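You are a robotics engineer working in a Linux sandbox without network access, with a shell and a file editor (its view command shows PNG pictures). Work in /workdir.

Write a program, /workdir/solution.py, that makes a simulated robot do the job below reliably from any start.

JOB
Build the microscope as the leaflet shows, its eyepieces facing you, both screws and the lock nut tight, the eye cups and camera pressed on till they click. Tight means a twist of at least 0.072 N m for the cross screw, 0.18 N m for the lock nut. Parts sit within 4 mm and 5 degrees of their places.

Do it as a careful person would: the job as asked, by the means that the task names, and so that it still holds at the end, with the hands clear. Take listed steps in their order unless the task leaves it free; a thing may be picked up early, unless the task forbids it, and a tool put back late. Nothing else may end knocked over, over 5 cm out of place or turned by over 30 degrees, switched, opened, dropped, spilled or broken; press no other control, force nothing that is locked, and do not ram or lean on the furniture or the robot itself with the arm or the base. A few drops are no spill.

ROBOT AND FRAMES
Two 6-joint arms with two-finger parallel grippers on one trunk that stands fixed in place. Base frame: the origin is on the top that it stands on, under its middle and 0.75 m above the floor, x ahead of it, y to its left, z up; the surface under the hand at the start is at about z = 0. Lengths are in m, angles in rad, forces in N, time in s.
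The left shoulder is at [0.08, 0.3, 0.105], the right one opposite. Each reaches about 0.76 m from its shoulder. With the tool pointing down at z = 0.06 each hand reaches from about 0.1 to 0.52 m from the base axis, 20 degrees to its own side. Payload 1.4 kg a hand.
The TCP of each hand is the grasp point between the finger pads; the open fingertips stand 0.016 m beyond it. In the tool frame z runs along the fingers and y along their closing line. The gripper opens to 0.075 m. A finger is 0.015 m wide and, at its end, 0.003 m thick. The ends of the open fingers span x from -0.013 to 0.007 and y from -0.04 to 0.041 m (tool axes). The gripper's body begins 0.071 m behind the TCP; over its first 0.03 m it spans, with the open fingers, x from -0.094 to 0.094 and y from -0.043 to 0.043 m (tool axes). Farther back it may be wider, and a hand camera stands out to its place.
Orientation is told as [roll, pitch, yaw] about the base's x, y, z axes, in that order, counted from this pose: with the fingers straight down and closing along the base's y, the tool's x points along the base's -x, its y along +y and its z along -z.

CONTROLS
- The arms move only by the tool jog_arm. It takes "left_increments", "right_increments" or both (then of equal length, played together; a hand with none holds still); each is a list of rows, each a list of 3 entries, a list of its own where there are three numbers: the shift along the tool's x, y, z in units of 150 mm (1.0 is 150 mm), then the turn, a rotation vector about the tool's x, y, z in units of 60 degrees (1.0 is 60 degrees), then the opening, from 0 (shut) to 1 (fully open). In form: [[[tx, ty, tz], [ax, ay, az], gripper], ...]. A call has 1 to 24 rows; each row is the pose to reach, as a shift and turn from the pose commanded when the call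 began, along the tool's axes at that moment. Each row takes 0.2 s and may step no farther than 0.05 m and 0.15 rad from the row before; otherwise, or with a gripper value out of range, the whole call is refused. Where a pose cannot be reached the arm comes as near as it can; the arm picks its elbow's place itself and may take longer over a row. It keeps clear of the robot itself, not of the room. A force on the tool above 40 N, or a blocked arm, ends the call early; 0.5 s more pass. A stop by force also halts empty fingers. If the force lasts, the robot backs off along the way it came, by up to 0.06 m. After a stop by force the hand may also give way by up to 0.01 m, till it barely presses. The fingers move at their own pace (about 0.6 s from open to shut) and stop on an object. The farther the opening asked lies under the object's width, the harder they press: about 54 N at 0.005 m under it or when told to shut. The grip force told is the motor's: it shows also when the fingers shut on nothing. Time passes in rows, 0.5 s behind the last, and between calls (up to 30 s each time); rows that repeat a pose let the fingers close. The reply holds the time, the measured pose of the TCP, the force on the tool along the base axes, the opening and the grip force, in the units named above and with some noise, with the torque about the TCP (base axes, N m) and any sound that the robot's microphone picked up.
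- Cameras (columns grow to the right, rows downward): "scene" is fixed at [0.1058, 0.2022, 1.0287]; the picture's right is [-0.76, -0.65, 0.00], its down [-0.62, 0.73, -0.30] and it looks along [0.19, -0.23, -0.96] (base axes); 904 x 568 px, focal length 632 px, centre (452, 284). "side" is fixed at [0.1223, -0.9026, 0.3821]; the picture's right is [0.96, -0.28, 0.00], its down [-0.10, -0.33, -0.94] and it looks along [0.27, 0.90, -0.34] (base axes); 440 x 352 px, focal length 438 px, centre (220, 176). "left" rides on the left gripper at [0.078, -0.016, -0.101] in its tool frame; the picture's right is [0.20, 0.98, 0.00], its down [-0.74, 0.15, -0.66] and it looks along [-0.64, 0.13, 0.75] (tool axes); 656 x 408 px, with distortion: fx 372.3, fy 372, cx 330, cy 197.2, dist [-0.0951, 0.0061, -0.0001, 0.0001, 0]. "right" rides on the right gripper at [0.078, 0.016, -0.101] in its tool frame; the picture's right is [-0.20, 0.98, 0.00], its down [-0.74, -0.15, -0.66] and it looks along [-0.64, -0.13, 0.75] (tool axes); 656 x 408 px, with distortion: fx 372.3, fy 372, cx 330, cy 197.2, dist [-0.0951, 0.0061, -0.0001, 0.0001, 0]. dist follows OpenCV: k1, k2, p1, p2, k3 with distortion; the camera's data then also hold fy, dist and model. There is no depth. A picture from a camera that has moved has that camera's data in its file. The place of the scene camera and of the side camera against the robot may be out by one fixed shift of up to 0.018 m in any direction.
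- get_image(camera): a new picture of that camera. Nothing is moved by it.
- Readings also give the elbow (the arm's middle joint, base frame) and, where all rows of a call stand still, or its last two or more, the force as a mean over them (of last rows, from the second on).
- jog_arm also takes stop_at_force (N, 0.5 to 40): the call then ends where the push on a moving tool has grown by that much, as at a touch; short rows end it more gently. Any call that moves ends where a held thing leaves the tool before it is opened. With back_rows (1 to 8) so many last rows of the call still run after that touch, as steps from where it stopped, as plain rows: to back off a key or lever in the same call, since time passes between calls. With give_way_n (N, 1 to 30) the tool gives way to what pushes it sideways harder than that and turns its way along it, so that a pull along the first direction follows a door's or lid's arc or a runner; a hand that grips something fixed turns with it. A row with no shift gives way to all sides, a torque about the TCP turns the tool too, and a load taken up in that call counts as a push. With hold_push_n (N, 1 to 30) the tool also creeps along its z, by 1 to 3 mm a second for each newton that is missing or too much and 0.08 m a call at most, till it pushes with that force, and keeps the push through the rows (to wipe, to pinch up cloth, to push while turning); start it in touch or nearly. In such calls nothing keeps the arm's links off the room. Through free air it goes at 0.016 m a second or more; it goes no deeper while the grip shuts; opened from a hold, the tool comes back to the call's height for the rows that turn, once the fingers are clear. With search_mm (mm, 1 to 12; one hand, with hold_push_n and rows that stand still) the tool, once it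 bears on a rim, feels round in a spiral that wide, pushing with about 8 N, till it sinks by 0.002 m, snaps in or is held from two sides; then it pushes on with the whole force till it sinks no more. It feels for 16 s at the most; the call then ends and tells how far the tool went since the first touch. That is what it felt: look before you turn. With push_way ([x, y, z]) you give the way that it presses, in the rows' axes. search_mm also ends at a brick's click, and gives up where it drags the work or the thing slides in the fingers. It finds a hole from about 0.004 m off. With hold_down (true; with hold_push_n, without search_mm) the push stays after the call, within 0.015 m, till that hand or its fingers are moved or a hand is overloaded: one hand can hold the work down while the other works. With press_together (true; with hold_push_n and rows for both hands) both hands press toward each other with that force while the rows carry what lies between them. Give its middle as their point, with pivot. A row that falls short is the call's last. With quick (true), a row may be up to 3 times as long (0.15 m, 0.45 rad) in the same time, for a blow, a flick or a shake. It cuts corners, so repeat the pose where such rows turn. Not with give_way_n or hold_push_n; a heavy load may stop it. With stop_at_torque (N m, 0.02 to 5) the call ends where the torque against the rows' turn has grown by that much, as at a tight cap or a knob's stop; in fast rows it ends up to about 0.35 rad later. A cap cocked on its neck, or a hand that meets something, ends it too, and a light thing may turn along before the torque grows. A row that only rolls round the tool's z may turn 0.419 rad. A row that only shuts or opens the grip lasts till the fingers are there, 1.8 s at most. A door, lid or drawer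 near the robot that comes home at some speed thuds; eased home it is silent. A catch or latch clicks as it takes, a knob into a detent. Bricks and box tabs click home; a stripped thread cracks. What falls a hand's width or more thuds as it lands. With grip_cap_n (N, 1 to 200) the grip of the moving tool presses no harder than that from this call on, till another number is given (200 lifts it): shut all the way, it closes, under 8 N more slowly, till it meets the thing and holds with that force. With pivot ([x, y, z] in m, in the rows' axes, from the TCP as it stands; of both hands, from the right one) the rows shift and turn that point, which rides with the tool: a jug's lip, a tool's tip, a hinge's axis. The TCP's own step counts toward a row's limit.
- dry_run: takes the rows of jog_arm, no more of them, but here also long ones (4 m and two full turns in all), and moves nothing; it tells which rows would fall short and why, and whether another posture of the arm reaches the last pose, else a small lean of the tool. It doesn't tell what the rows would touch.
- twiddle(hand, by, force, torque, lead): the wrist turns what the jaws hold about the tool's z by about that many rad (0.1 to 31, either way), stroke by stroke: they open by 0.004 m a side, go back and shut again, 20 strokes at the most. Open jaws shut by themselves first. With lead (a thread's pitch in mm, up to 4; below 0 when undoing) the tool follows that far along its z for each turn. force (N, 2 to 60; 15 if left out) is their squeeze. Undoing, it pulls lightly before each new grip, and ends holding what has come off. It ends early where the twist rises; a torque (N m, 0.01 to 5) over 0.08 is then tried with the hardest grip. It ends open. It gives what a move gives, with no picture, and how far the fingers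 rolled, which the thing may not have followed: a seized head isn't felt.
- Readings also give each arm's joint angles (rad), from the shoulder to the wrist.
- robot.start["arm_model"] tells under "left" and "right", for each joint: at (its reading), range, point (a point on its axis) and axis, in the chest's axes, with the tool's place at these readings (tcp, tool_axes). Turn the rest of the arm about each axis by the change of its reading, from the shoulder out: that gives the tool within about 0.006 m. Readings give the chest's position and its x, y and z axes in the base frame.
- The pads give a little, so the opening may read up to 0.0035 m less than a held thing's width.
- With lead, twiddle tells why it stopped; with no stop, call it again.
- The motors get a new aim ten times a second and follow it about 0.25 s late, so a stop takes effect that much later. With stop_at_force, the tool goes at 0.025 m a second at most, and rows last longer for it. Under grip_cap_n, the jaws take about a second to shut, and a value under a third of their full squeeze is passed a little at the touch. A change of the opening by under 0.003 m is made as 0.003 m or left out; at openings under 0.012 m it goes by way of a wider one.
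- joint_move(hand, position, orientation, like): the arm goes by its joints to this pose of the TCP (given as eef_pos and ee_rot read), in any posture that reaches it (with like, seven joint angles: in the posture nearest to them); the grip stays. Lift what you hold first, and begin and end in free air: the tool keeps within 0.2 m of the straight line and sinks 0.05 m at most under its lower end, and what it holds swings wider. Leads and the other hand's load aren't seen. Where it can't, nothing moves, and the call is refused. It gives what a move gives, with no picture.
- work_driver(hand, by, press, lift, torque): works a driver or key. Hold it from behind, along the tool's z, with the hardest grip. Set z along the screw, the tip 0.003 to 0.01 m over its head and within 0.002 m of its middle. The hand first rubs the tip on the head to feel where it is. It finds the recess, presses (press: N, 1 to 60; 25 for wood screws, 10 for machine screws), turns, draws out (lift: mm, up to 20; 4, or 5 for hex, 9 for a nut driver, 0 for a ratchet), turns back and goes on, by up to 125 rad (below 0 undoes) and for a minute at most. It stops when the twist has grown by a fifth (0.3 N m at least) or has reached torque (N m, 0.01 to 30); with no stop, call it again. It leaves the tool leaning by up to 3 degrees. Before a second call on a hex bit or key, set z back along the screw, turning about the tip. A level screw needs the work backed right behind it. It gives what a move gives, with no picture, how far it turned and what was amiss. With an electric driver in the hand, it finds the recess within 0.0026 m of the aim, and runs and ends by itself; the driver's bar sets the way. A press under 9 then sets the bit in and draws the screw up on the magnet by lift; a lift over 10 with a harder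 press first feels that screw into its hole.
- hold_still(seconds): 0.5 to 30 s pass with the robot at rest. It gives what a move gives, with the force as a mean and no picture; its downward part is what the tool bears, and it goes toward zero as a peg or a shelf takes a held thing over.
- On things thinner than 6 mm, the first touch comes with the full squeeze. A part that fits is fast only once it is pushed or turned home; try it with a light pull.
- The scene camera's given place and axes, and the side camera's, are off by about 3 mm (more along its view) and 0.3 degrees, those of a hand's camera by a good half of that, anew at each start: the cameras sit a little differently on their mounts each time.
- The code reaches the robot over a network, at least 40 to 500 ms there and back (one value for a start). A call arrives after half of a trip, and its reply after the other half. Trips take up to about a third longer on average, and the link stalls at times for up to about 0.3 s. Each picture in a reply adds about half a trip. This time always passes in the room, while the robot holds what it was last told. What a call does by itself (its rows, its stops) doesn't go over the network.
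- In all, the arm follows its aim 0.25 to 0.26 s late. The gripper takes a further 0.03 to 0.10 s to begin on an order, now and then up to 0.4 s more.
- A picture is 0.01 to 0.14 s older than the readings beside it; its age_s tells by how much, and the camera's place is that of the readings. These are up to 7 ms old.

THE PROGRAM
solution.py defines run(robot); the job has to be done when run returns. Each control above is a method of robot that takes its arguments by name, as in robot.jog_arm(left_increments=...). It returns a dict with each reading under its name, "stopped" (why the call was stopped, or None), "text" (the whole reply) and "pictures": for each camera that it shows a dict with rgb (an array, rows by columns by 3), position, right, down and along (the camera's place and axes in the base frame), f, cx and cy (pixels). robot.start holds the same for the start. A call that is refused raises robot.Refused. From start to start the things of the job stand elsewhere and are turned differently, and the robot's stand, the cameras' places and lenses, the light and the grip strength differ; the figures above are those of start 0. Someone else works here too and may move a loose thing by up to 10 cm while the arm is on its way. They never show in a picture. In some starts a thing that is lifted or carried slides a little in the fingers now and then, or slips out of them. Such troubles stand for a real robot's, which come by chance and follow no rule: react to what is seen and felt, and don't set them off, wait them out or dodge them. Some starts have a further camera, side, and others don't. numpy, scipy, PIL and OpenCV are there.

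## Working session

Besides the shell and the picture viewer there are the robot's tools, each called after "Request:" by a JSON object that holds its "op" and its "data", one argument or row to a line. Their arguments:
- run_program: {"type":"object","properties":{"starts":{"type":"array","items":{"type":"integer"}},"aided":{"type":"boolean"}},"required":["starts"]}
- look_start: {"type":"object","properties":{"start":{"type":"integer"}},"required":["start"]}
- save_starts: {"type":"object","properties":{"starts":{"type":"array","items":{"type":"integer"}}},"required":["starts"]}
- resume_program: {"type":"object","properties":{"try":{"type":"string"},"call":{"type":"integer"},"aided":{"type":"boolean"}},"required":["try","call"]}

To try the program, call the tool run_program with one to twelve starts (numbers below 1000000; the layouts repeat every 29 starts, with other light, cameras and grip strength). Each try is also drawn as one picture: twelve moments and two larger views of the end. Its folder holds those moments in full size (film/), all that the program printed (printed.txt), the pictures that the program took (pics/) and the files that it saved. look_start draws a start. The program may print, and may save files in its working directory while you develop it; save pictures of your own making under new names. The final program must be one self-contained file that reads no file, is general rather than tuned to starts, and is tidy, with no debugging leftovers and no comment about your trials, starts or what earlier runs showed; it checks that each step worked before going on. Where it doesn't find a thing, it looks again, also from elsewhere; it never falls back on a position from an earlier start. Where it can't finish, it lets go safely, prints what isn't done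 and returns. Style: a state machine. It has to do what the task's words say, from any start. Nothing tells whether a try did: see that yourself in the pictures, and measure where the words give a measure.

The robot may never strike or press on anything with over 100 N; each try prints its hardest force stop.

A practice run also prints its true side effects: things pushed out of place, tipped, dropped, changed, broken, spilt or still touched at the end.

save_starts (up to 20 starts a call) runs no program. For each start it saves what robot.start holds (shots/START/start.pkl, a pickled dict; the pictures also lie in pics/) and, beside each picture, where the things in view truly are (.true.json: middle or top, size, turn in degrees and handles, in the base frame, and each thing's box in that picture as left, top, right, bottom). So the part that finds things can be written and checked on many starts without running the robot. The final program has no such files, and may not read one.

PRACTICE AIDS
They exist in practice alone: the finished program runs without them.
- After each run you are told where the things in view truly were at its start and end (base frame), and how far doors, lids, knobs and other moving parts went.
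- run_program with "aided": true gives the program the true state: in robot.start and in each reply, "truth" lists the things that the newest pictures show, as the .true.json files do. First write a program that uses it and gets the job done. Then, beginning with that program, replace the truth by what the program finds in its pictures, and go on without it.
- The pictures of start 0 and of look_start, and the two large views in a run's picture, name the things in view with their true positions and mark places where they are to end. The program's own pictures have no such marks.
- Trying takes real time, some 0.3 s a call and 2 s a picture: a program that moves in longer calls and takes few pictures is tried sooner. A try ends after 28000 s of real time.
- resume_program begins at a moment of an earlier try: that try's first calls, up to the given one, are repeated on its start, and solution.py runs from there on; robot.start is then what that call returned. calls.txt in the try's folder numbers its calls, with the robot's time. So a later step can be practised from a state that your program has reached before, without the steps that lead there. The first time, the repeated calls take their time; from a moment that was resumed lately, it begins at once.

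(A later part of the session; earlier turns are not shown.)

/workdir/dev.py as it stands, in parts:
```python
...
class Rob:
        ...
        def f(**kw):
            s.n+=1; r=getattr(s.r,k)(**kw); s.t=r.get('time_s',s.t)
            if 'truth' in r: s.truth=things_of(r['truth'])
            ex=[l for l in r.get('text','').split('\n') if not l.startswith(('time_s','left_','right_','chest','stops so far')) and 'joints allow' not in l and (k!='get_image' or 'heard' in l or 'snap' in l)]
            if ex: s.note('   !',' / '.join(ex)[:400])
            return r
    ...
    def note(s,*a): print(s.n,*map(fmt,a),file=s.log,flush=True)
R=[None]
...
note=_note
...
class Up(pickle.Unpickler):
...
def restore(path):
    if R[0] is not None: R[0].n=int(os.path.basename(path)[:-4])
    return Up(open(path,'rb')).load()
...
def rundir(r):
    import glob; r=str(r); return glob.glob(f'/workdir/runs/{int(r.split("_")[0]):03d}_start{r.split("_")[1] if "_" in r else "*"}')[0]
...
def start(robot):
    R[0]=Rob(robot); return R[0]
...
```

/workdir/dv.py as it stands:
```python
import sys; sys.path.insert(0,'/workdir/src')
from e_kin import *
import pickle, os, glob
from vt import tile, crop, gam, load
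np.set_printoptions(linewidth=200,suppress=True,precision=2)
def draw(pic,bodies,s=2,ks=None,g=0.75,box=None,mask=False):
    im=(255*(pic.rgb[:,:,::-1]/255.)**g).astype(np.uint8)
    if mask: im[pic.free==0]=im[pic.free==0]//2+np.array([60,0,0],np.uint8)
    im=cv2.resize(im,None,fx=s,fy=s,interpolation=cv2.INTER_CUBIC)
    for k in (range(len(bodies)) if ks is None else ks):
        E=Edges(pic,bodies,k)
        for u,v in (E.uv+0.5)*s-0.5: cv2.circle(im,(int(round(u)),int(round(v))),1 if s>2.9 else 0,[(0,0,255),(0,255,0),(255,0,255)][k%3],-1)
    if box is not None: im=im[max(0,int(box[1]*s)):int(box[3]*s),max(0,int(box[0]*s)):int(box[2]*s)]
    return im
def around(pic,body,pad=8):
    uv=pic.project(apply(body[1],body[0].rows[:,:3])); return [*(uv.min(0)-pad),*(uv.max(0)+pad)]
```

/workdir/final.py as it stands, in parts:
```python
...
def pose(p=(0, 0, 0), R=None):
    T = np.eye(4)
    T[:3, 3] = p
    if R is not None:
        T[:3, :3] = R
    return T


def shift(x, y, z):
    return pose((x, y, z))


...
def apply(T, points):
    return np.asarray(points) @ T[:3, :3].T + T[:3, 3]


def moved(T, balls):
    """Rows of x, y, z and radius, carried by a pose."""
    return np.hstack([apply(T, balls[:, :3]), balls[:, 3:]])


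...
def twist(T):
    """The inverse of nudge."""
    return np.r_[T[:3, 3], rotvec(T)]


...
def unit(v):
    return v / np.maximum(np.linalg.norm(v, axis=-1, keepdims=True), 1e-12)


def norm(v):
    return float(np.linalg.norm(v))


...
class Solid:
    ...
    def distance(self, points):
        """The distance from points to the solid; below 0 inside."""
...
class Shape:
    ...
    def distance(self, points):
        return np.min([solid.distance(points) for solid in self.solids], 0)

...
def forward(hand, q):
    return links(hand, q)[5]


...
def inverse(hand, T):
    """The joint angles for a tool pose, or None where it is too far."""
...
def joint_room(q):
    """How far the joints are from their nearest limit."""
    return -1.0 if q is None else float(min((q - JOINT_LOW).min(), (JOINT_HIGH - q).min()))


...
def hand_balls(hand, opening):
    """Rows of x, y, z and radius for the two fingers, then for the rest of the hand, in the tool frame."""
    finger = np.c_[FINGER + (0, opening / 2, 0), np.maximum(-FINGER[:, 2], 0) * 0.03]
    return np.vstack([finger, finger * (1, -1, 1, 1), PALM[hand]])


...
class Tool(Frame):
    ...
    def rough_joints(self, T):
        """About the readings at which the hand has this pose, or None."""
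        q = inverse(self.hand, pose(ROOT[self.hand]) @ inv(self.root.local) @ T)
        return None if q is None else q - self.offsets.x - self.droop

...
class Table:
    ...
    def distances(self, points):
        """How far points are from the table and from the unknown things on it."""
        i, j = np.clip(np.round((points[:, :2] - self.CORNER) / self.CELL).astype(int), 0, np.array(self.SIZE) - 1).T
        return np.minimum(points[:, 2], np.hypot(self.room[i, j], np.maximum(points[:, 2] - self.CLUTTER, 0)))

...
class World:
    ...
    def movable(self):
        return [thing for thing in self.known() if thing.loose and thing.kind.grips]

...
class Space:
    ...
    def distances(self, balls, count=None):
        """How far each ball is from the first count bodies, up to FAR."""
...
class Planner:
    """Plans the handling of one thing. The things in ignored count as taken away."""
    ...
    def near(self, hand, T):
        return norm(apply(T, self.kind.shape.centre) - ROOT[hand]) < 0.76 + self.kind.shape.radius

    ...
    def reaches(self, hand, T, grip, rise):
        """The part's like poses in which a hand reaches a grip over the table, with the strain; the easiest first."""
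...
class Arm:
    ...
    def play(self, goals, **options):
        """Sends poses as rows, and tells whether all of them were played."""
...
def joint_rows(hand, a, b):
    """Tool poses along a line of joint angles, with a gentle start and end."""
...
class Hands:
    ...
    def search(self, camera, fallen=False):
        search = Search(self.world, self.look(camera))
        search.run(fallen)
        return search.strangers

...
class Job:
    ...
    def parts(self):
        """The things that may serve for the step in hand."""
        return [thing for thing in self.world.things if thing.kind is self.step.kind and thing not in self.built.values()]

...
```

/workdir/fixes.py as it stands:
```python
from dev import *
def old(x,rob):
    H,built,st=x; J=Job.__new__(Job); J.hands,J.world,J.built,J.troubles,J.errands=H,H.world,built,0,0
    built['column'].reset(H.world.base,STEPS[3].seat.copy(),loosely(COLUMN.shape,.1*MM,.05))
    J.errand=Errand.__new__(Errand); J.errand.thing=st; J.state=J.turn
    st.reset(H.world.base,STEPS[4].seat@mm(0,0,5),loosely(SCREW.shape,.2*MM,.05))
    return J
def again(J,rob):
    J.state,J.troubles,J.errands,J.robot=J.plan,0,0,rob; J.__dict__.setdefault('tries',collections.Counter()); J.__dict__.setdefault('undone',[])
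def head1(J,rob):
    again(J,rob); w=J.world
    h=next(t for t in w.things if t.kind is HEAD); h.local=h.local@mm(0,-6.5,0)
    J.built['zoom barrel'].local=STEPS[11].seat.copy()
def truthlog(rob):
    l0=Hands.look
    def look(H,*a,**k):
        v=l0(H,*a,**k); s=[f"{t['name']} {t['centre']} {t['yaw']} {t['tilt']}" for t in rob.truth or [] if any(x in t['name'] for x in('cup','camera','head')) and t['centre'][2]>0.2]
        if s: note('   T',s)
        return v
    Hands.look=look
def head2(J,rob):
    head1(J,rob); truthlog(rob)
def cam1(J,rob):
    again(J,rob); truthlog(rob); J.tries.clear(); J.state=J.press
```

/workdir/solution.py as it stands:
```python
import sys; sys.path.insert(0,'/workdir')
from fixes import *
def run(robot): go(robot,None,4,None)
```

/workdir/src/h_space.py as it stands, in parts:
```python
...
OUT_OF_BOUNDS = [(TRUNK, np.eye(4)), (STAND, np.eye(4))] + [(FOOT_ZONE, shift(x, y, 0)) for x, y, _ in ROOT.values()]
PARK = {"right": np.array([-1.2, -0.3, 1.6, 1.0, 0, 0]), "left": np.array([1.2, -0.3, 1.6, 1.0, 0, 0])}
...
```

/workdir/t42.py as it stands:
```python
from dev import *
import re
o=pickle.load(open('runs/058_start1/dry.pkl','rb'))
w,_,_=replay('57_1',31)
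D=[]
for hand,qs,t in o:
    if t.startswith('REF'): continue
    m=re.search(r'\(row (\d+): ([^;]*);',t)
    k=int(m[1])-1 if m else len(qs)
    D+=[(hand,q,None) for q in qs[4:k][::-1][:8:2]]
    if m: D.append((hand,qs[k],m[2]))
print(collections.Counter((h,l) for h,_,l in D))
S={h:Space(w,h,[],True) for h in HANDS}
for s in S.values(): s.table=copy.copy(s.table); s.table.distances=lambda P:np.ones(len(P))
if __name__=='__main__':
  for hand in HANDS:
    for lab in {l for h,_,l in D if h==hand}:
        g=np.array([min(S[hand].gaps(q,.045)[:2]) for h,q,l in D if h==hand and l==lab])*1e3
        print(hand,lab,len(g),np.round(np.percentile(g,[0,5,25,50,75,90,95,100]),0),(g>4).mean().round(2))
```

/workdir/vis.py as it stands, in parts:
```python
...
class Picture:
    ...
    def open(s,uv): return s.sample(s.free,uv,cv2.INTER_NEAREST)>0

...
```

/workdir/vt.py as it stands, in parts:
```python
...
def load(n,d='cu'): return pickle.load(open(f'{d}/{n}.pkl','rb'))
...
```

```bash
cd /workdir; cat exp9.py; ls runs/058*; head -c 1500 runs/058*/printed.txt; cat t44.py t45.py 2>/dev/null | head -70; cat src/e_kin.py
```

```text
from dev import *
def go9(robot):
    rob=start(robot); h=Hands(rob); rng=np.random.default_rng(int(time.time()*1e3)%100000); out=[]
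    for hand,arm in h.arms.items():
        arm.play(joint_rows(hand, arm.tool.q, arm.tool.q - (0, 0.4, 0, 0, 0, 0))); arm.play(joint_rows(hand,arm.tool.q,PARK[hand]))
    for hand,N in (('right',450),('left',150)):
        arm=h.arms[hand]; home=np.array([0,0,1.6,1.0,0,0.]); arm.play(joint_rows(hand,arm.tool.q,home))
        k=0
        while k<N:
            mode=rng.random()
            if hand=='right' and mode<.75:
                a=rng.uniform(-1.6,1.9); r=rng.uniform(.03,.2); p=ROOT[hand]*(1,1,0)+(r*math.cos(a),r*math.sin(a),rng.uniform(.01,.2))
            elif hand=='right': p=np.array([rng.uniform(0,.3),rng.uniform(-.15,.4),rng.uniform(.01,.3)])
            else: p=np.array([rng.uniform(0,.35),rng.uniform(-.45,.1),rng.uniform(.01,.35)])
            T=pose(p)@rz(rng.uniform(0,6.3))@ry(-rng.choice([0,10,20,30,45,60])*DEG)@DOWN@rz(rng.choice([0,math.pi]))
            q=inverse(hand,T)
            if joint_room(q)<.04: continue
            k+=1; q0=inverse(hand,arm.aim); qs=[q0+(q-q0)*s for s in np.r_[np.linspace(.15,.6,4),np.linspace(.64,1,20)]]
            steps=[twist(inv(arm.aim)@forward(hand,x)) for x in qs]
            rows=[[(x[:3]/.15).tolist(),(x[3:]/(60*DEG)).tolist(),.6] for x in steps]
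            try: t=robot.dry_run(**{hand+'_increments':rows})['text']
            except robot.Refused as e: t='REFUSED '+str(e)
            out.append((hand,qs,t))
        arm.play(joint_rows(hand,arm.tool.q,PARK[hand]))
    pickle.dump(out,open('dry.pkl','wb'))
calls.txt
dry.pkl
film
film.png
log.txt
pics
printed.txt
solution.py
from t42 import *
from scipy.optimize import differential_evolution
PTS=[];y=[]
for h,q,l in D:
    if h!='right' or (l and 'body' not in l): continue
    F=links(h,q); T=F[5]; b=moved(T,hand_balls(h,.045)); P=b[:,:3]
    if min((TRUNK.distance(P)-b[:,3]).min(),(STAND.distance(P)-b[:,3]).min())<.015: continue
    b[:,:2]-=ROOT[h][:2]
    if (np.linalg.norm(b[:,:2],axis=1)-b[:,3]).min()>.16: continue
    PTS.append(b); y.append(bool(l))
B=np.array(PTS)*1e3; y=np.array(y); n=len(PALM['right']); print(B.shape,y.sum())
def box(P,hx,hy,z):
    d=np.stack([abs(P[...,0])-hx,abs(P[...,1])-hy,P[...,2]-z],-1); return np.linalg.norm(np.maximum(d,0),axis=-1)+np.minimum(d.max(-1),0)
def cyl(P,r,z):
    d=np.stack([np.hypot(P[...,0],P[...,1])-r,P[...,2]-z],-1); return np.linalg.norm(np.maximum(d,0),axis=-1)+np.minimum(d.max(-1),0)
def gap(x):
    d=np.minimum(np.minimum(box(B,*x[:3]),cyl(B,*x[3:5])),box(B,*x[5:8]))-B[...,3]
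    d[:,-6:]+=x[8]; return d.min(1)
def loss(x):
    g=gap(x); return (1/(1+np.exp(-g[y]/2))).sum()*2+(1/(1+np.exp(g[~y]/2))).sum()
r=differential_evolution(loss,[(30,90),(80,140),(10,80),(40,100),(60,220),(30,90),(30,110),(30,200),(-10,30)],maxiter=25,popsize=8,seed=1,polish=False)
g=gap(r.x); print(np.round(r.x),(g[y]<0).mean(),(g[y]<4).mean(),(g[~y]<0).mean(),(g[~y]<4).mean(),np.round(np.sort(g[y])[-12:]))
from dev import *
def told(r,n):
    w,d,name=replay(r,n); return forward(name,w.tools[name].q)
import re,glob
for f in sorted(glob.glob('runs/057_start*/log.txt')):
    r='57_'+f.split('start')[1].split('/')[0]; L=open(f).read().split('\n')
    for i,l in enumerate(L):
        if 'since the first touch' in l:
            n=int(l.split()[0]); o=sorted(int(x[:-2]) for x in os.listdir(f[:-7]+'o') if x[0].isdigit())
            if n+1 in o and n+3 in o:
                a,b=told(r,n+1),told(r,n+3); s=[x for x in L[i:i+8] if ' seen ' in x or ' home ' in x or 'slid' in x]
                print(r,n,np.round((b-a)[:3,3]*1e3,1),' ; '.join(x[:52] for x in s))
from d_picture import *
# ---------------------------------------------------------------------------------------------
# The arms' kinematics. Joints: azimuth, shoulder, elbow, wrist pitch, wrist yaw, roll.

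HANDS = ("right", "left")
OTHER = {"right": "left", "left": "right"}
ROOT = {"right": np.array([0.06, -0.3, 0.105]), "left": np.array([0.06, 0.3, 0.105])}
UPPER_ARM, FOREARM, WRIST, HAND, HAND_OFFSET, SHOULDER_OFFSET = 0.264, 0.2522, 0.0739, 0.1666, 0.044, 0.02
ELBOW_BEND = 0.2402
JOINT_LOW = np.array([-2.3, -1.0, 0.45, -1.5359, -1.5359, -2.0595])
JOINT_HIGH = np.array([2.3, 2.0595, 2.75, 1.5359, 1.5359, 2.0595])
STIFFNESS = np.array([80, 80, 80, 10, 10, 10])
MOUNT = {"right": nudge([0.0777, 0.0161, -0.101, -0.5147, -0.633, 1.690])}
MOUNT["left"] = np.diag([1, -1, 1, 1]) @ MOUNT["right"] @ np.diag([-1, 1, 1, 1])


def links(hand, q):
    """The frames of the turret, upper arm, forearm, wrist link, hand and tool."""
    turret = pose(ROOT[hand]) @ rz(q[0])
    upper = turret @ shift(SHOULDER_OFFSET, 0, 0) @ ry(q[1])
    fore = upper @ shift(0, 0, UPPER_ARM) @ ry(q[2] - ELBOW_BEND)
    wrist = fore @ shift(0, 0, FOREARM) @ ry(q[3] + ELBOW_BEND)
    palm = wrist @ shift(0, 0, WRIST) @ rx(-q[4])
    return turret, upper, fore, wrist, palm, palm @ rz(q[5]) @ shift(HAND_OFFSET, 0, HAND)


def forward(hand, q):
    return links(hand, q)[5]


def joint_motions(hand, q):
    """The tool's small motion, in its own axes, for a turn of each joint."""
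    frames = links(hand, q)
    back = inv(frames[5])
    axes = ((0, 5, 1), (1, 4, 1), (2, 4, 1), (3, 4, 1), (4, 3, -1), (4, 5, 1))
    return np.stack([sign * adjoint(back @ frames[link])[:, axis] for link, axis, sign in axes], 1)


def wrist_place(hand, T):
    return T[:3, 3] - HAND * T[:3, 2] - HAND_OFFSET * T[:3, 0] - ROOT[hand]


def wrist_azimuth(hand, T):
    return math.atan2(*wrist_place(hand, T)[1::-1])


def inverse(hand, T):
    """The joint angles for a tool pose, or None where it is too far."""
    x, y, z = wrist_place(hand, T)
    azimuth = math.atan2(y, x)
    local = rz(-azimuth) @ T
    yaw = math.asin(max(-1.0, min(1.0, local[1, 2])))
    pitch = wrap(math.atan2(local[0, 2], local[2, 2]) - 2.5) + 2.5
    r, h = math.hypot(x, y) - SHOULDER_OFFSET - WRIST * math.sin(pitch), z - WRIST * math.cos(pitch)
    cosine = (r * r + h * h - UPPER_ARM ** 2 - FOREARM ** 2) / (2 * UPPER_ARM * FOREARM)
    if abs(cosine) > 1:
        return None
    bend = math.acos(cosine)
    shoulder = math.atan2(r, h) - math.atan2(FOREARM * math.sin(bend), UPPER_ARM + FOREARM * cosine)
    rolled = rx(yaw) @ ry(-pitch) @ local
    elbow = bend + ELBOW_BEND
    return np.array([azimuth, shoulder, elbow, pitch - shoulder - elbow, yaw, math.atan2(rolled[1, 0], rolled[0, 0])])


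def joint_room(q):
    """How far the joints are from their nearest limit."""
    return -1.0 if q is None else float(min((q - JOINT_LOW).min(), (JOINT_HIGH - q).min()))


def told_pose(reply, hand):
    roll, pitch, yaw = reply[hand + "_ee_rot"]
    return pose(reply[hand + "_eef_pos"]) @ rz(yaw) @ ry(pitch) @ rx(roll) @ DOWN


def finger_hulls(hand, opening):
    """Convex pieces of the gripper that the hand's camera sees, in the tool frame."""
    tip = [(7.5, 0, 16), (7.5, 2.5, 16), (-6, 0, 17), (-6, 2.5, 17), (7.5, 6.3, -10), (7.5, 0.5, -10), (-24, 0, -10)]
    blade = [(7.5, 6.3, -10), (7.5, 0.5, -10), (-24, 0, -10), (-60, 0, -52), (7, 3, -52), (6.5, 24, -49),
             (6, 24.2, -59), (6, 24, -75), (6, 3, -75), (-60, 0, -75)]
    rack = [(x, y, z) for x in (6.5, -8) for y in (24, -35) for z in (-59.5, -80)]
    rail = [(x, y, z) for x in (3, -45) for y in (-52, 52) for z in (-67, -85)]
    side = -1 if hand == "right" else 1
    pieces = [(np.array(piece) * MM + [0, opening / 2, 0]) * [1, s, 1] for piece in (tip, blade) for s in (1, -1)]
    return pieces + [(np.array(rack) * MM + [0, opening / 2, 0]) * [1, side, 1], np.array(rail) * MM]


def grid(xs, ys, zs):
    return np.stack(np.meshgrid(xs, ys, zs), -1).reshape(-1, 3)


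def finger_points():
    """Points over the finger on the side of +y, its inner face at y = 0."""
    points = []
    for z in (16, 12, 7, 1, -6, -14, -23, -32, -41, -50, -59):
        back, thick = np.interp(-z, (-16, 58), (-6, -94)), np.interp(-z, (-16, 50), (3, 24))
        xs = np.linspace(7, back, max(int((7 - back) / (5 if z > -10 else 9)), 2) + 1)
        points += [(x, 0, z) for x in xs] + [(x, thick, z) for x in xs]
    return np.array(points) * MM


def hand_balls(hand, opening):
    """Rows of x, y, z and radius for the two fingers, then for the rest of the hand, in the tool frame."""
    finger = np.c_[FINGER + (0, opening / 2, 0), np.maximum(-FINGER[:, 2], 0) * 0.03]
    return np.vstack([finger, finger * (1, -1, 1, 1), PALM[hand]])


def palm_balls(hand):
    """Rows of x, y, z and radius that cover the gripper's body and its camera, in the tool frame."""
    side = 1 if hand == "right" else -1
    rail = [(*p, 10) for p in grid(np.linspace(-84, -3, 7), np.linspace(-43, 43, 7), (-69, -80))]
    motor = [(-44, 0, z, 36) for z in (-105, -130, -155)]
    camera = [(x, 16 * side, z, r) for x, z, r in ((78, -101, 17), (85, -109, 17), (58, -110, 11), (42, -112, 11), (26, -112, 11), (10, -112, 11))]
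    return np.array(rail + motor + camera) * MM


def arm_balls(frames):
    """Rows of x, y, z and radius that cover the upper arm, the forearm and the wrist."""
    _, upper, fore, wrist, palm, _ = frames
    places = np.array([T[:3, 3] for T in (upper, fore, wrist, palm)])
    return np.c_[np.vstack([ARM_SHARES @ places, apply(palm, (-0.065, 0, 0))]), ARM_RADII]


FINGER = finger_points()
FINGERTIP, TIP_CORNERS = np.array([0, 0, 16]) * MM, np.array([(7, 0, 16), (-6, 0, 16)]) * MM
PALM = {hand: palm_balls(hand) for hand in HANDS}
ARM_SHARES = np.array([np.roll((1 - s, s, 0, 0), k) for k, n in enumerate((5, 6, 2)) for s in np.arange(1, n + 1) / n])
ARM_RADII = np.array([0.055] * 11 + [0.045] * 3)
```

```bash
cd /workdir; cat > t51.py <<'E'
# what blocks the picks: t51.py RUN n
from dev import *
job=restore(f'{rundir(sys.argv[1])}/ck/{sys.argv[2]}.pkl'); w=job.world; st=job.step
def blocks(w,thing):
    P=Planner(w,thing,w.movable())
    for hand in HANDS:
        out=[]
        for g in P.grips:
            for strain,T in P.reaches(hand,thing.T,g,UP*HOVER) if P.near(hand,thing.T) else ():
                sp=P.spaces[hand]; X=T@g.T; q=sp.tool.rough_joints(X); b=moved(X,hand_balls(hand,g.width+7*MM)); n=len(PALM[hand])
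                gaps=sp.gaps(q,g.width+7*MM,T=X)
                d={nm:(s.distance(apply(inv(Y),b[:,:3]))-b[:,3]) for nm,(s,Y) in zip(('trunk','stand','footR','footL'),OUT_OF_BOUNDS)}
                d['table']=w.table.distances(b[:,:3])-b[:,3]
                d['other']=np.min([np.linalg.norm(b[:,:3]-o[:3],axis=1)-b[:,3]-o[3]-.01 for o in sp.other],0)
                out.append((min(gaps[0],gaps[1]-.003),g.lean,round(math.degrees(math.atan2(X[1,2],X[0,2]))),np.round(np.array(gaps[:2])*1e3),{k:(round(v[:-n].min()*1e3),round(v[-n:].min()*1e3)) for k,v in d.items() if v.min()<.008},np.round(q,1)))
        print(hand,len(out))
        for o in sorted(out,key=lambda o:-o[0])[:6]: print('  ',*o[1:])
if __name__=='__main__':
  for t in job.parts: print(t.T[:3,3]); blocks(w,t)
E
python3 t51.py 59_9 256; python3 t51.py 59_14 177
```

```text
[ 0.01 -0.18 -0.  ]
right 56
   20 -124 [ 0. 13.] {'footR': (0, 25)} [ 1.5 -0.1  2.4  1.1  0.2  0.5]
   39 -124 [0. 4.] {'stand': (23, 4), 'footR': (0, 29), 'table': (7, 14)} [1.4 0.3 2.3 1.2 0.3 0.4]
   33 -124 [0. 6.] {'stand': (23, 6), 'footR': (0, 27), 'table': (7, 26)} [1.5 0.2 2.3 1.2 0.3 0.4]
   27 -124 [ 0. 10.] {'footR': (0, 25), 'table': (8, 38)} [1.5 0.1 2.4 1.1 0.2 0.4]
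   10 -124 [-1. -0.] {'footR': (-1, 22)} [ 1.6 -0.3  2.5  1.   0.1  0.6]
   33 -154 [-4. -0.] {'footR': (-4, 0), 'table': (7, 26)} [1.2 0.  2.5 1.1 0.4 0.6]
left 53
   33 -154 [-4. -0.] {'footR': (-4, 0), 'table': (7, 26)} [-1.4  0.7  1.5  0.8 -0.6 -1.8]
   39 -154 [-2. -1.] {'footR': (-2, -1), 'table': (7, 14)} [-1.4  0.7  1.6  0.7 -0.7 -1.8]
   27 -154 [-5.  2.] {'footR': (-5, 2), 'table': (8, 38)} [-1.4  0.7  1.5  0.9 -0.5 -1.9]
   51 -154 [-6. -0.] {'footR': (-6, 0), 'table': (6, 7)} [-1.4  0.6  1.5  0.6 -0.9  1.1]
   20 -154 [-7. -3.] {'footR': (-7, 7)} [-1.4  0.7  1.4  1.  -0.4 -1.9]
   51 -124 [-2. -9.] {'footR': (-2, 17), 'table': (6, 7)} [-1.5  0.4  1.9  0.  -0.5  0.5]
[ 0.13 -0.34  0.  ]
right 42
   27 122 [-2.  5.] {'footR': (-2, 5), 'table': (7, 12)} [-0.8  0.1  2.4  1.2  0.1  0.2]
   39 152 [ 2. -2.] {'footR': (2, 16), 'table': (7, -2)} [-0.5  0.3  2.3  1.3 -0.   0. ]
   39 152 [ 1. -3.] {'footR': (1, 11), 'table': (2, -3)} [-0.5  0.3  2.3  1.3 -0.   0. ]
   39 -148 [-4. -4.] {'footR': (-4, 4), 'table': (7, 14)} [ 0.1  0.2  2.4  1.2 -0.3 -0.3]
   39 92 [-7.  1.] {'footR': (-7, 1), 'table': (4, 1)} [-1.2  0.2  2.4  1.2  0.2  0.3]
   33 152 [ 2. -4.] {'footR': (2, 8), 'table': (7, 8)} [-0.5  0.2  2.3  1.3 -0.   0. ]
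left 4
   51 -118 [-24. -33.] {'footR': (-24, -33), 'table': (6, 7), 'other': (-6, -20)} [-1.4  1.1  0.7  0.5 -0.6  0.4]
   45 -88 [-39. -55.] {'footR': (-39, -55), 'table': (6, 22), 'other': (8, -22)} [-1.5  1.   0.8  0.5 -0.1  0. ]
   51 -88 [-39. -56.] {'footR': (-39, -56), 'table': (6, 7), 'other': (2, -28)} [-1.5  0.9  1.1  0.2 -0.1  0. ]
   51 -58 [-55. -82.] {'footR': (-55, -69), 'table': (6, 7), 'other': (12, -49)} [-1.6  1.   0.9  0.4  0.4 -0.4]
```

```bash
cd /workdir; cat > exp10.py <<'E'
from dev import *
import h_space
def cands(run,n):
    R0=R[0]; R[0]=None
    job=Up(open(f'{rundir(run)}/ck/{n}.pkl','rb')).load(); R[0]=R0; w=job.world; thing=job.parts[0]
    h_space.OUT_OF_BOUNDS[2:]=ROBOT[1:]
    P=Planner(w,thing,w.movable()); out=[]
    for hand in HANDS:
        for g in P.grips:
            for strain,T in P.reaches(hand,thing.T,g,UP*HOVER) if P.near(hand,thing.T) else ():
                sp=P.spaces[hand]; X=T@g.T; q=sp.tool.rough_joints(X); b=moved(X,hand_balls(hand,g.width+7*MM))
                gaps=sp.gaps(q,g.width+7*MM,T=X)
                if gaps[0]>0 and gaps[1]>0: out.append((hand,q,g.width+7*MM,g.lean,(FOOT_ZONE.distance(b[:,:3]-(.06,-.3,0))-b[:,3]).min(),(ARM_FOOT.distance(b[:,:3]-(.06,-.3,0))-b[:,3]).min()))
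    return out
def go10(robot):
    rob=start(robot); h=Hands(rob)
    C=[cands('59_9',256),cands('59_14',177)]
    for hand,arm in h.arms.items():
        arm.play(joint_rows(hand, arm.tool.q, arm.tool.q - (0, 0.4, 0, 0, 0, 0))); arm.play(joint_rows(hand,arm.tool.q,PARK[hand]))
    for hand in HANDS:
        arm=h.arms[hand]; home=np.array([0,0,1.6,1.0,0,0.]); arm.play(joint_rows(hand,arm.tool.q,home))
        for i,c in enumerate(C):
            for hd,q,op,lean,gz,gf in sorted(c,key=lambda c:-c[4]):
                if hd!=hand: continue
                q0=inverse(hand,arm.aim); X=forward(hand,q); q1=inverse(hand,shift(0,0,.04)@X)
                if q1 is None: continue
                Ts=[forward(hand,q0+(q1-q0)*s) for s in np.linspace(.15,1,8)]+[shift(0,0,z)@X for z in np.linspace(.032,-.004,10)]
                steps=[twist(inv(arm.aim)@T) for T in Ts]
                rows=[[(x[:3]/.15).tolist(),(x[3:]/(60*DEG)).tolist(),op/FULL] for x in steps]
                t=robot.dry_run(**{hand+'_increments':rows})['text']
                rob.note('DRY',i,hand,lean,round(gz*1e3),round(gf*1e3),np.round(q,1),t[:200].replace('\n',' / '))
        arm.play(joint_rows(hand,arm.tool.q,PARK[hand]))
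E
printf "import sys; sys.path.insert(0,'/workdir')\nfrom exp10 import *\ndef run(robot): go10(robot)\n" > solution.py
```

```text
(no output)
```

Request:
{"op": "run_program", "data": {
  "starts": [9]
}}

```text
start 9: the program ran to its end; ended at 32 s after 24 calls; force stops 0; side effects: none; picture: runs/060_start9/film.png
truly, at the start (base frame, m): microscope base middle [0.314, -0.09, 0.015], turned -92.0 degrees; stage disc middle [0.121, -0.059, 0.004], turned 124.0 degrees; stage clip middle [0.011, -0.2, 0.009], turned -94.0 degrees; stage clip middle [0.354, -0.218, 0.009], turned 117.0 degrees; upright column middle [0.544, 0.269, 0.089], turned 177.0 degrees; long spacer middle [0.475, 0.174, 0.035], turned 71.0 degrees; ring lamp middle [0.349, 0.152, 0.01], turned -166.0 degrees; short spacer middle [0.359, 0.277, 0.01], turned 104.0 degrees; focus arm middle [0.209, 0.214, 0.025], turned -163.0 degrees; zoom barrel middle [0.418, -0.255, 0.051], turned -95.0 degrees; binocular head middle [0.545, -0.384, 0.031], turned 171.0 degrees; eyepiece middle [0.157, -0.368, 0.022], turned 18.0 degrees; eyepiece middle [0.384, -0.322, 0.022], turned -122.0 degrees; camera tube middle [0.154, -0.155, 0.021], turned -28.0 degrees; cross screw middle [0.209, -0.349, 0.004], turned -177.0 degrees; cross screw middle [0.042, -0.104, 0.004], turned -72.0 degrees
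truly, at the end (base frame, m): microscope base middle [0.314, -0.09, 0.015], turned -92.0 degrees; stage disc middle [0.121, -0.059, 0.004], turned 124.0 degrees; stage clip middle [0.011, -0.2, 0.009], turned -94.0 degrees; stage clip middle [0.354, -0.218, 0.009], turned 117.0 degrees; upright column middle [0.544, 0.269, 0.089], turned 177.0 degrees; long spacer middle [0.475, 0.174, 0.035], turned 71.0 degrees; ring lamp middle [0.349, 0.152, 0.01], turned -166.0 degrees; short spacer middle [0.359, 0.277, 0.01], turned 104.0 degrees; focus arm middle [0.209, 0.214, 0.025], turned -163.0 degrees; zoom barrel middle [0.418, -0.255, 0.051], turned -95.0 degrees; binocular head middle [0.545, -0.384, 0.031], turned 171.0 degrees; eyepiece middle [0.157, -0.368, 0.022], turned 18.0 degrees; eyepiece middle [0.384, -0.322, 0.022], turned -122.0 degrees; camera tube middle [0.154, -0.155, 0.021], turned -28.0 degrees; cross screw middle [0.209, -0.349, 0.004], turned -177.0 degrees; cross screw middle [0.042, -0.104, 0.004], turned -72.0 degrees
```

```bash
cd /workdir; grep DRY runs/060_start9/log.txt | cut -c1-190 | sed 's/dry run//; s/nothing was moved//' | head -60
```

```text
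5 DRY 0 right 20 0 0 [1500.0 -100.0 2400.0|63.0 11.5 28.6] right hand would fall short: row 8, 9, 10, 11, 12, 13, 14, 15, 16, 17, 18 (row 8: the arm would meet the robot's body; short by 0.0
5 DRY 0 right 39 0 0 [1400.0 300.0 2300.0|68.8 17.2 22.9] right hand would fall short: row 8, 9, 10, 11, 12, 13, 14, 15, 16, 17, 18 (row 8: the arm would meet the robot's body; short by 0.04
5 DRY 0 right 33 0 0 [1500.0 200.0 2300.0|68.8 17.2 22.9] right hand would fall short: row 8, 9, 10, 11, 12, 13, 14, 15, 16, 17, 18 (row 8: the arm would meet the robot's body; short by 0.04
5 DRY 0 right 27 0 0 [1500.0 100.0 2400.0|63.0 11.5 22.9] right hand would fall short: row 8, 9, 10, 11, 12, 13, 14, 15, 16, 17, 18 (row 8: the arm would meet the robot's body; short by 0.04
5 DRY 0 right 39 -2 1 [1100.0 100.0 2400.0|63.0 22.9 34.4] right hand would fall short: row 7, 8, 9, 10, 11, 12, 13, 14, 15, 16, 17, 18 (row 7: the arm would meet the robot's body; short by 
5 DRY 0 right 33 -4 1 [1200.0 0.0 2500.0|63.0 22.9 34.4] right hand would fall short: row 7, 8, 9, 10, 11, 12, 13, 14, 15, 16, 17, 18 (row 7: the arm would meet the robot's body; short by 0.
5 DRY 0 right 27 -5 1 [1200.0 -100.0 2500.0|63.0 17.2 40.1] right hand would fall short: row 7, 8, 9, 10, 11, 12, 13, 14, 15, 16, 17, 18 (row 7: the arm would meet the robot's body; short by
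5 DRY 0 right 20 -7 0 [1300.0 -200.0 2500.0|63.0 17.2 45.8] right hand would fall short: row 7, 8, 9, 10, 11, 12, 13, 14, 15, 16, 17, 18 (row 7: the arm would meet the robot's body; short by
5 DRY 0 right 10 -9 0 [1400.0 -400.0 2600.0|57.3 11.5 57.3] right hand would fall short: row 8, 9, 10, 11, 12, 13, 14, 15, 16, 17, 18 (row 8: the arm would meet the robot's body; short by 0.
5 DRY 1 right 27 -2 7 [-800.0 100.0 2400.0|68.8 5.7 11.5] right hand would fall short: row 9, 10, 11, 12, 13, 14, 15, 16, 17, 18 (row 9: the arm would meet the robot's body; short by 0.008 m
5 DRY 1 right 39 -7 6 [-1200.0 200.0 2400.0|68.8 11.5 17.2] right hand would fall short: row 8, 9, 10, 11, 12, 13, 14, 15, 16, 17, 18 (row 8: the arm would meet the robot's body; short by 0.
5 DRY 1 right 10 -15 4 [-1000.0 -400.0 2600.0|68.8 5.7 34.4] right hand would fall short: row 8, 9, 10, 11, 12, 13, 14, 15, 16, 17, 18 (row 8: the arm would meet the robot's body; short by 0
7 DRY 0 left 39 -2 1 [-1400.0 700.0 1600.0|40.1 -40.1 -103.1] left hand would fall short: row 8, 9, 10, 11, 12, 13, 14, 15, 16, 17, 18 (row 8: the arm would meet the robot's body; short by 0
7 DRY 0 left 33 -4 1 [-1400.0 700.0 1500.0|45.8 -34.4 -103.1] left hand would fall short: row 8, 9, 10, 11, 12, 13, 14, 15, 16, 17, 18 (row 8: the arm would meet the robot's body; short by 0
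7 DRY 0 left 27 -5 1 [-1400.0 700.0 1500.0|51.6 -28.6 -108.9] left hand would fall short: row 8, 9, 10, 11, 12, 13, 14, 15, 16, 17, 18 (row 8: the arm would meet the robot's body; short by 0
7 DRY 0 left 51 -6 1 [-1400.0 600.0 1500.0|34.4 -51.6 63.0] left hand would fall short: row 8, 9, 10, 11, 12, 13, 14, 15, 16, 17, 18 (row 8: the arm would meet the robot's body; short by 0.0
```

```bash
cd /workdir; grep DRY runs/060_start9/log.txt | sed 's/\[.*\] .*(row/ (row/' | cut -c1-120; cat t42.py | head -30; python3 - <<E
import pickle
D=pickle.load(open('runs/058_start0/dry.pkl','rb')) if 0 else None
import glob; f=glob.glob('runs/058*/dry.pkl'); print(f)
D=pickle.load(open(f[0],'rb'))
print([t for h,q,t in D if 'body' in t][0])
E
```

```text
5 DRY 0 right 20 0 0  (row 8: the arm would meet the robot's body; short by 0.041 m and 0.14 rad; no clear posture reach
5 DRY 0 right 39 0 0  (row 8: the arm would meet the robot's body; short by 0.046 m and 0.192 rad; no clear posture reac
5 DRY 0 right 33 0 0  (row 8: the arm would meet the robot's body; short by 0.045 m and 0.175 rad; no clear posture reac
5 DRY 0 right 27 0 0  (row 8: the arm would meet the robot's body; short by 0.044 m and 0.157 rad; no clear posture reac
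5 DRY 0 right 39 -2 1  (row 7: the arm would meet the robot's body; short by 0.021 m and 0.07 rad; no clear posture reac
5 DRY 0 right 33 -4 1  (row 7: the arm would meet the robot's body; short by 0.02 m and 0.07 rad; no clear posture reach
5 DRY 0 right 27 -5 1  (row 7: the arm would meet the robot's body; short by 0.017 m and 0.052 rad; no clear posture rea
5 DRY 0 right 20 -7 0  (row 7: the arm would meet the robot's body; short by 0.006 m and 0.017 rad; no clear posture rea
5 DRY 0 right 10 -9 0  (row 8: the arm would meet the robot's body; short by 0.034 m and 0.087 rad; no clear posture rea
5 DRY 1 right 27 -2 7  (row 9: the arm would meet the robot's body; short by 0.008 m and 0.0 rad; no clear posture reach
5 DRY 1 right 39 -7 6  (row 8: the arm would meet the robot's body; short by 0.012 m and 0.105 rad; no clear posture rea
5 DRY 1 right 10 -15 4  (row 8: the arm would meet the robot's body; short by 0.028 m and 0.175 rad; no clear posture re
7 DRY 0 left 39 -2 1  (row 8: the arm would meet the robot's body; short by 0.022 m and 0.052 rad; no clear posture reac
7 DRY 0 left 33 -4 1  (row 8: the arm would meet the robot's body; short by 0.021 m and 0.052 rad; no clear posture reac
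7 DRY 0 left 27 -5 1  (row 8: the arm would meet the robot's body; short by 0.021 m and 0.035 rad; no clear posture reac
7 DRY 0 left 51 -6 1  (row 8: the arm would meet the robot's body; short by 0.056 m and 0.192 rad; no clear posture reac
from dev import *
import re
o=pickle.load(open('runs/058_start1/dry.pkl','rb'))
w,_,_=replay('57_1',31)
D=[]
for hand,qs,t in o:
    if t.startswith('REF'): continue
    m=re.search(r'\(row (\d+): ([^;]*);',t)
    k=int(m[1])-1 if m else len(qs)
    D+=[(hand,q,None) for q in qs[4:k][::-1][:8:2]]
    if m: D.append((hand,qs[k],m[2]))
print(collections.Counter((h,l) for h,_,l in D))
S={h:Space(w,h,[],True) for h in HANDS}
for s in S.values(): s.table=copy.copy(s.table); s.table.distances=lambda P:np.ones(len(P))
if __name__=='__main__':
  for hand in HANDS:
    for lab in {l for h,_,l in D if h==hand}:
        g=np.array([min(S[hand].gaps(q,.045)[:2]) for h,q,l in D if h==hand and l==lab])*1e3
        print(hand,lab,len(g),np.round(np.percentile(g,[0,5,25,50,75,90,95,100]),0),(g>4).mean().round(2))
['runs/058_start1/dry.pkl']
right hand would fall short: row 11, 12, 13, 14, 15, 16, 17, 18, 19, 20, 21, 22, 23, 24 (row 11: the arm would meet the robot's body; short by 0.005 m and 0.035 rad; no clear posture reaches the last pose from here)
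```

View /workdir/shots/9/pics/000_scene.png

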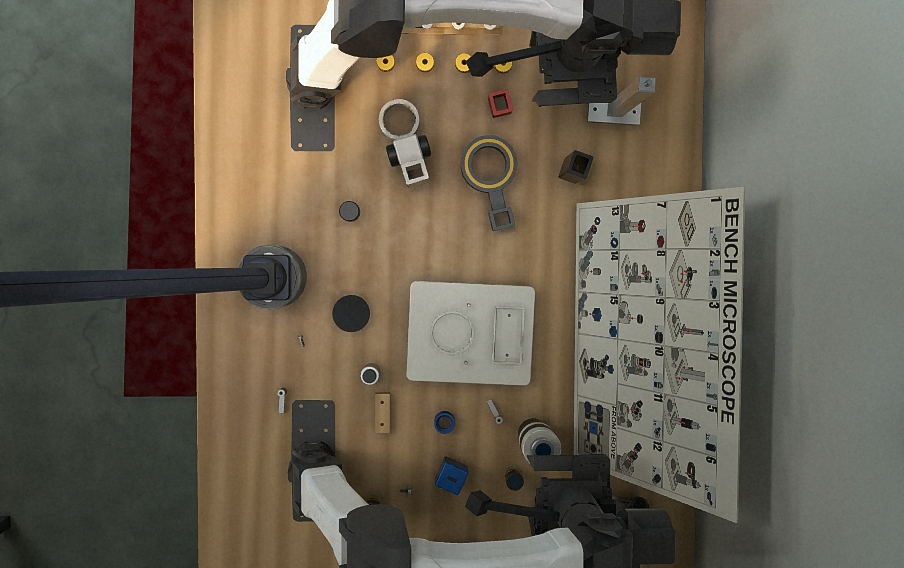

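```bash
cd /workdir; cat > exp11.py <<'E'
from dev import *
def go11(robot):
    rob=start(robot); h=Hands(rob); rng=np.random.default_rng(int(time.time()*1e3)%100000); out=[]
    for hand,arm in h.arms.items():
        arm.play(joint_rows(hand, arm.tool.q, arm.tool.q - (0, 0.4, 0, 0, 0, 0))); arm.play(joint_rows(hand,arm.tool.q,PARK[hand]))
    hand='right'; arm=h.arms[hand]; home=np.array([0,0,1.6,1.0,0,0.]); arm.play(joint_rows(hand,arm.tool.q,home))
    k=0
    while k<700:
        a=rng.uniform(-1.5,2.2); r=rng.uniform(.06,.19); p=ROOT[hand]*(1,1,0)+(r*math.cos(a),r*math.sin(a),.012)
        T=pose(p)@rz(rng.uniform(0,6.3))@ry(-rng.choice([0,10,20,30,40,50])*DEG)@DOWN@rz(rng.choice([0,math.pi]))@shift(0,0,-.016)
        q=inverse(hand,T)
        if joint_room(q)<.03: continue
        b=moved(T,hand_balls(hand,.02))
        if (b[:,2]-b[:,3]).min()<-.005 or (FOOT_ZONE.distance(b[:,:3]-(.06,-.3,0))-b[:,3]).min()>.04 or (ARM_FOOT.distance(b[:,:3]-(.06,-.3,0))-b[:,3]).min()<-.02: continue
        way=unit(np.r_[unit(p[:2]-ROOT[hand][:2]),0]*rng.uniform(.3,3)+UP)
        Ts=[pose(way*s)@T for s in np.linspace(.09,0,19)]; qs=[inverse(hand,X) for X in Ts]
        if min(map(joint_room,qs))<.03: continue
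        k+=1; q0=inverse(hand,arm.aim); qa=q0.copy(); qa[0]=qs[0][0]
        qs=[(q0+qa)/2,qa]+[qa+(qs[0]-qa)*s for s in (.25,.5,.75)]+qs
        op=rng.choice([.0,.02,.05])
        steps=[twist(inv(arm.aim)@forward(hand,x)) for x in qs]
        rows=[[(x[:3]/.15).tolist(),(x[3:]/(60*DEG)).tolist(),op/FULL] for x in steps]
        try: t=robot.dry_run(**{hand+'_increments':rows})['text']
        except robot.Refused as e: t='REFUSED '+str(e)
        out.append((hand,qs,t,op))
    pickle.dump(out,open('dry.pkl','wb'))
E
printf "import sys; sys.path.insert(0,'/workdir')\nfrom exp11 import *\ndef run(robot): go11(robot)\n" > solution.py
```

```text
(no output)
```

Request:
{"op": "run_program", "data": {
  "starts": [9],
  "aided": true
}}

```text
start 9: the program ran to its end; ended at 238 s after 705 calls; force stops 0; side effects: none; picture: runs/061_start9/film.png
truly, at the start (base frame, m): microscope base middle [0.314, -0.09, 0.015], turned -92.0 degrees; stage disc middle [0.121, -0.059, 0.004], turned 124.0 degrees; stage clip middle [0.011, -0.2, 0.009], turned -94.0 degrees; stage clip middle [0.354, -0.218, 0.009], turned 117.0 degrees; upright column middle [0.544, 0.269, 0.089], turned 177.0 degrees; long spacer middle [0.475, 0.174, 0.035], turned 71.0 degrees; ring lamp middle [0.349, 0.152, 0.01], turned -166.0 degrees; short spacer middle [0.359, 0.277, 0.01], turned 104.0 degrees; focus arm middle [0.209, 0.214, 0.025], turned -163.0 degrees; zoom barrel middle [0.418, -0.255, 0.051], turned -95.0 degrees; binocular head middle [0.545, -0.384, 0.031], turned 171.0 degrees; eyepiece middle [0.157, -0.368, 0.022], turned 18.0 degrees; eyepiece middle [0.384, -0.322, 0.022], turned -122.0 degrees; camera tube middle [0.154, -0.155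, 0.021], turned -28.0 degrees; cross screw middle [0.209, -0.349, 0.004], turned -177.0 degrees; cross screw middle [0.042, -0.104, 0.004], turned -72.0 degrees
truly, at the end (base frame, m): microscope base middle [0.314, -0.09, 0.015], turned -92.0 degrees; stage disc middle [0.121, -0.059, 0.004], turned 124.0 degrees; stage clip middle [0.011, -0.2, 0.009], turned -94.0 degrees; stage clip middle [0.354, -0.218, 0.009], turned 117.0 degrees; upright column middle [0.544, 0.269, 0.089], turned 177.0 degrees; long spacer middle [0.475, 0.174, 0.035], turned 71.0 degrees; ring lamp middle [0.349, 0.152, 0.01], turned -166.0 degrees; short spacer middle [0.359, 0.277, 0.01], turned 104.0 degrees; focus arm middle [0.209, 0.214, 0.025], turned -163.0 degrees; zoom barrel middle [0.418, -0.255, 0.051], turned -95.0 degrees; binocular head middle [0.545, -0.384, 0.031], turned 171.0 degrees; eyepiece middle [0.157, -0.368, 0.022], turned 18.0 degrees; eyepiece middle [0.384, -0.322, 0.022], turned -122.0 degrees; camera tube middle [0.154, -0.155, 0.021], turned -28.0 degrees; cross screw middle [0.209, -0.349, 0.004], turned -177.0 degrees; cross screw middle [0.042, -0.104, 0.004], turned -72.0 degrees
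```

```bash
cd /workdir; cat > t52.py <<'E'
from dev import *
import re
o=pickle.load(open('runs/061_start9/dry.pkl','rb'))
D=[]
for hand,qs,t,op in o:
    if t.startswith('REF'): continue
    m=re.search(r'\(row (\d+): ([^;]*);',t)
    k=int(m[1])-1 if m else len(qs)
    if k>5: D.append((qs[k-1],op,None))
    if m: D.append((qs[k],op,m[2] if k>5 else 'early'))
if __name__=='__main__':
    print(collections.Counter(l for _,_,l in D))
    img=np.full((900,1500,3),255,np.uint8)
    for q,op,l in D:
        if l not in (None,"the arm would meet the robot's body"): continue
        T=forward('right',q); p=(apply(T,FINGERTIP)-(.06,-.3,0))*1e3; c=(0,0,255) if l else (0,160,0)
        k=0 if p[2]<30 else 1 if p[2]<50 else 2
        cv2.circle(img,(int(200+500*k+p[0]*1.5),int(300-p[1]*1.5)),2,c,-1)
        k=0 if abs(p[1])<50 else 1
        cv2.circle(img,(int(100+700*k+(p[0] if k==0 else abs(p[1]))*3),int(890-p[2]*3)),2,c,-1)
    for k in range(3):
        cv2.rectangle(img,(200+500*k-60,300-153),(200+500*k+60,300+153),(0,0,0),1); cv2.circle(img,(200+500*k,300),111,(0,0,0),1)
    cv2.imwrite('v/a.png',img)
E
python3 t52.py
```

```text
Counter({None: 583, "the arm would meet the robot's body": 317, 'early': 117})
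```

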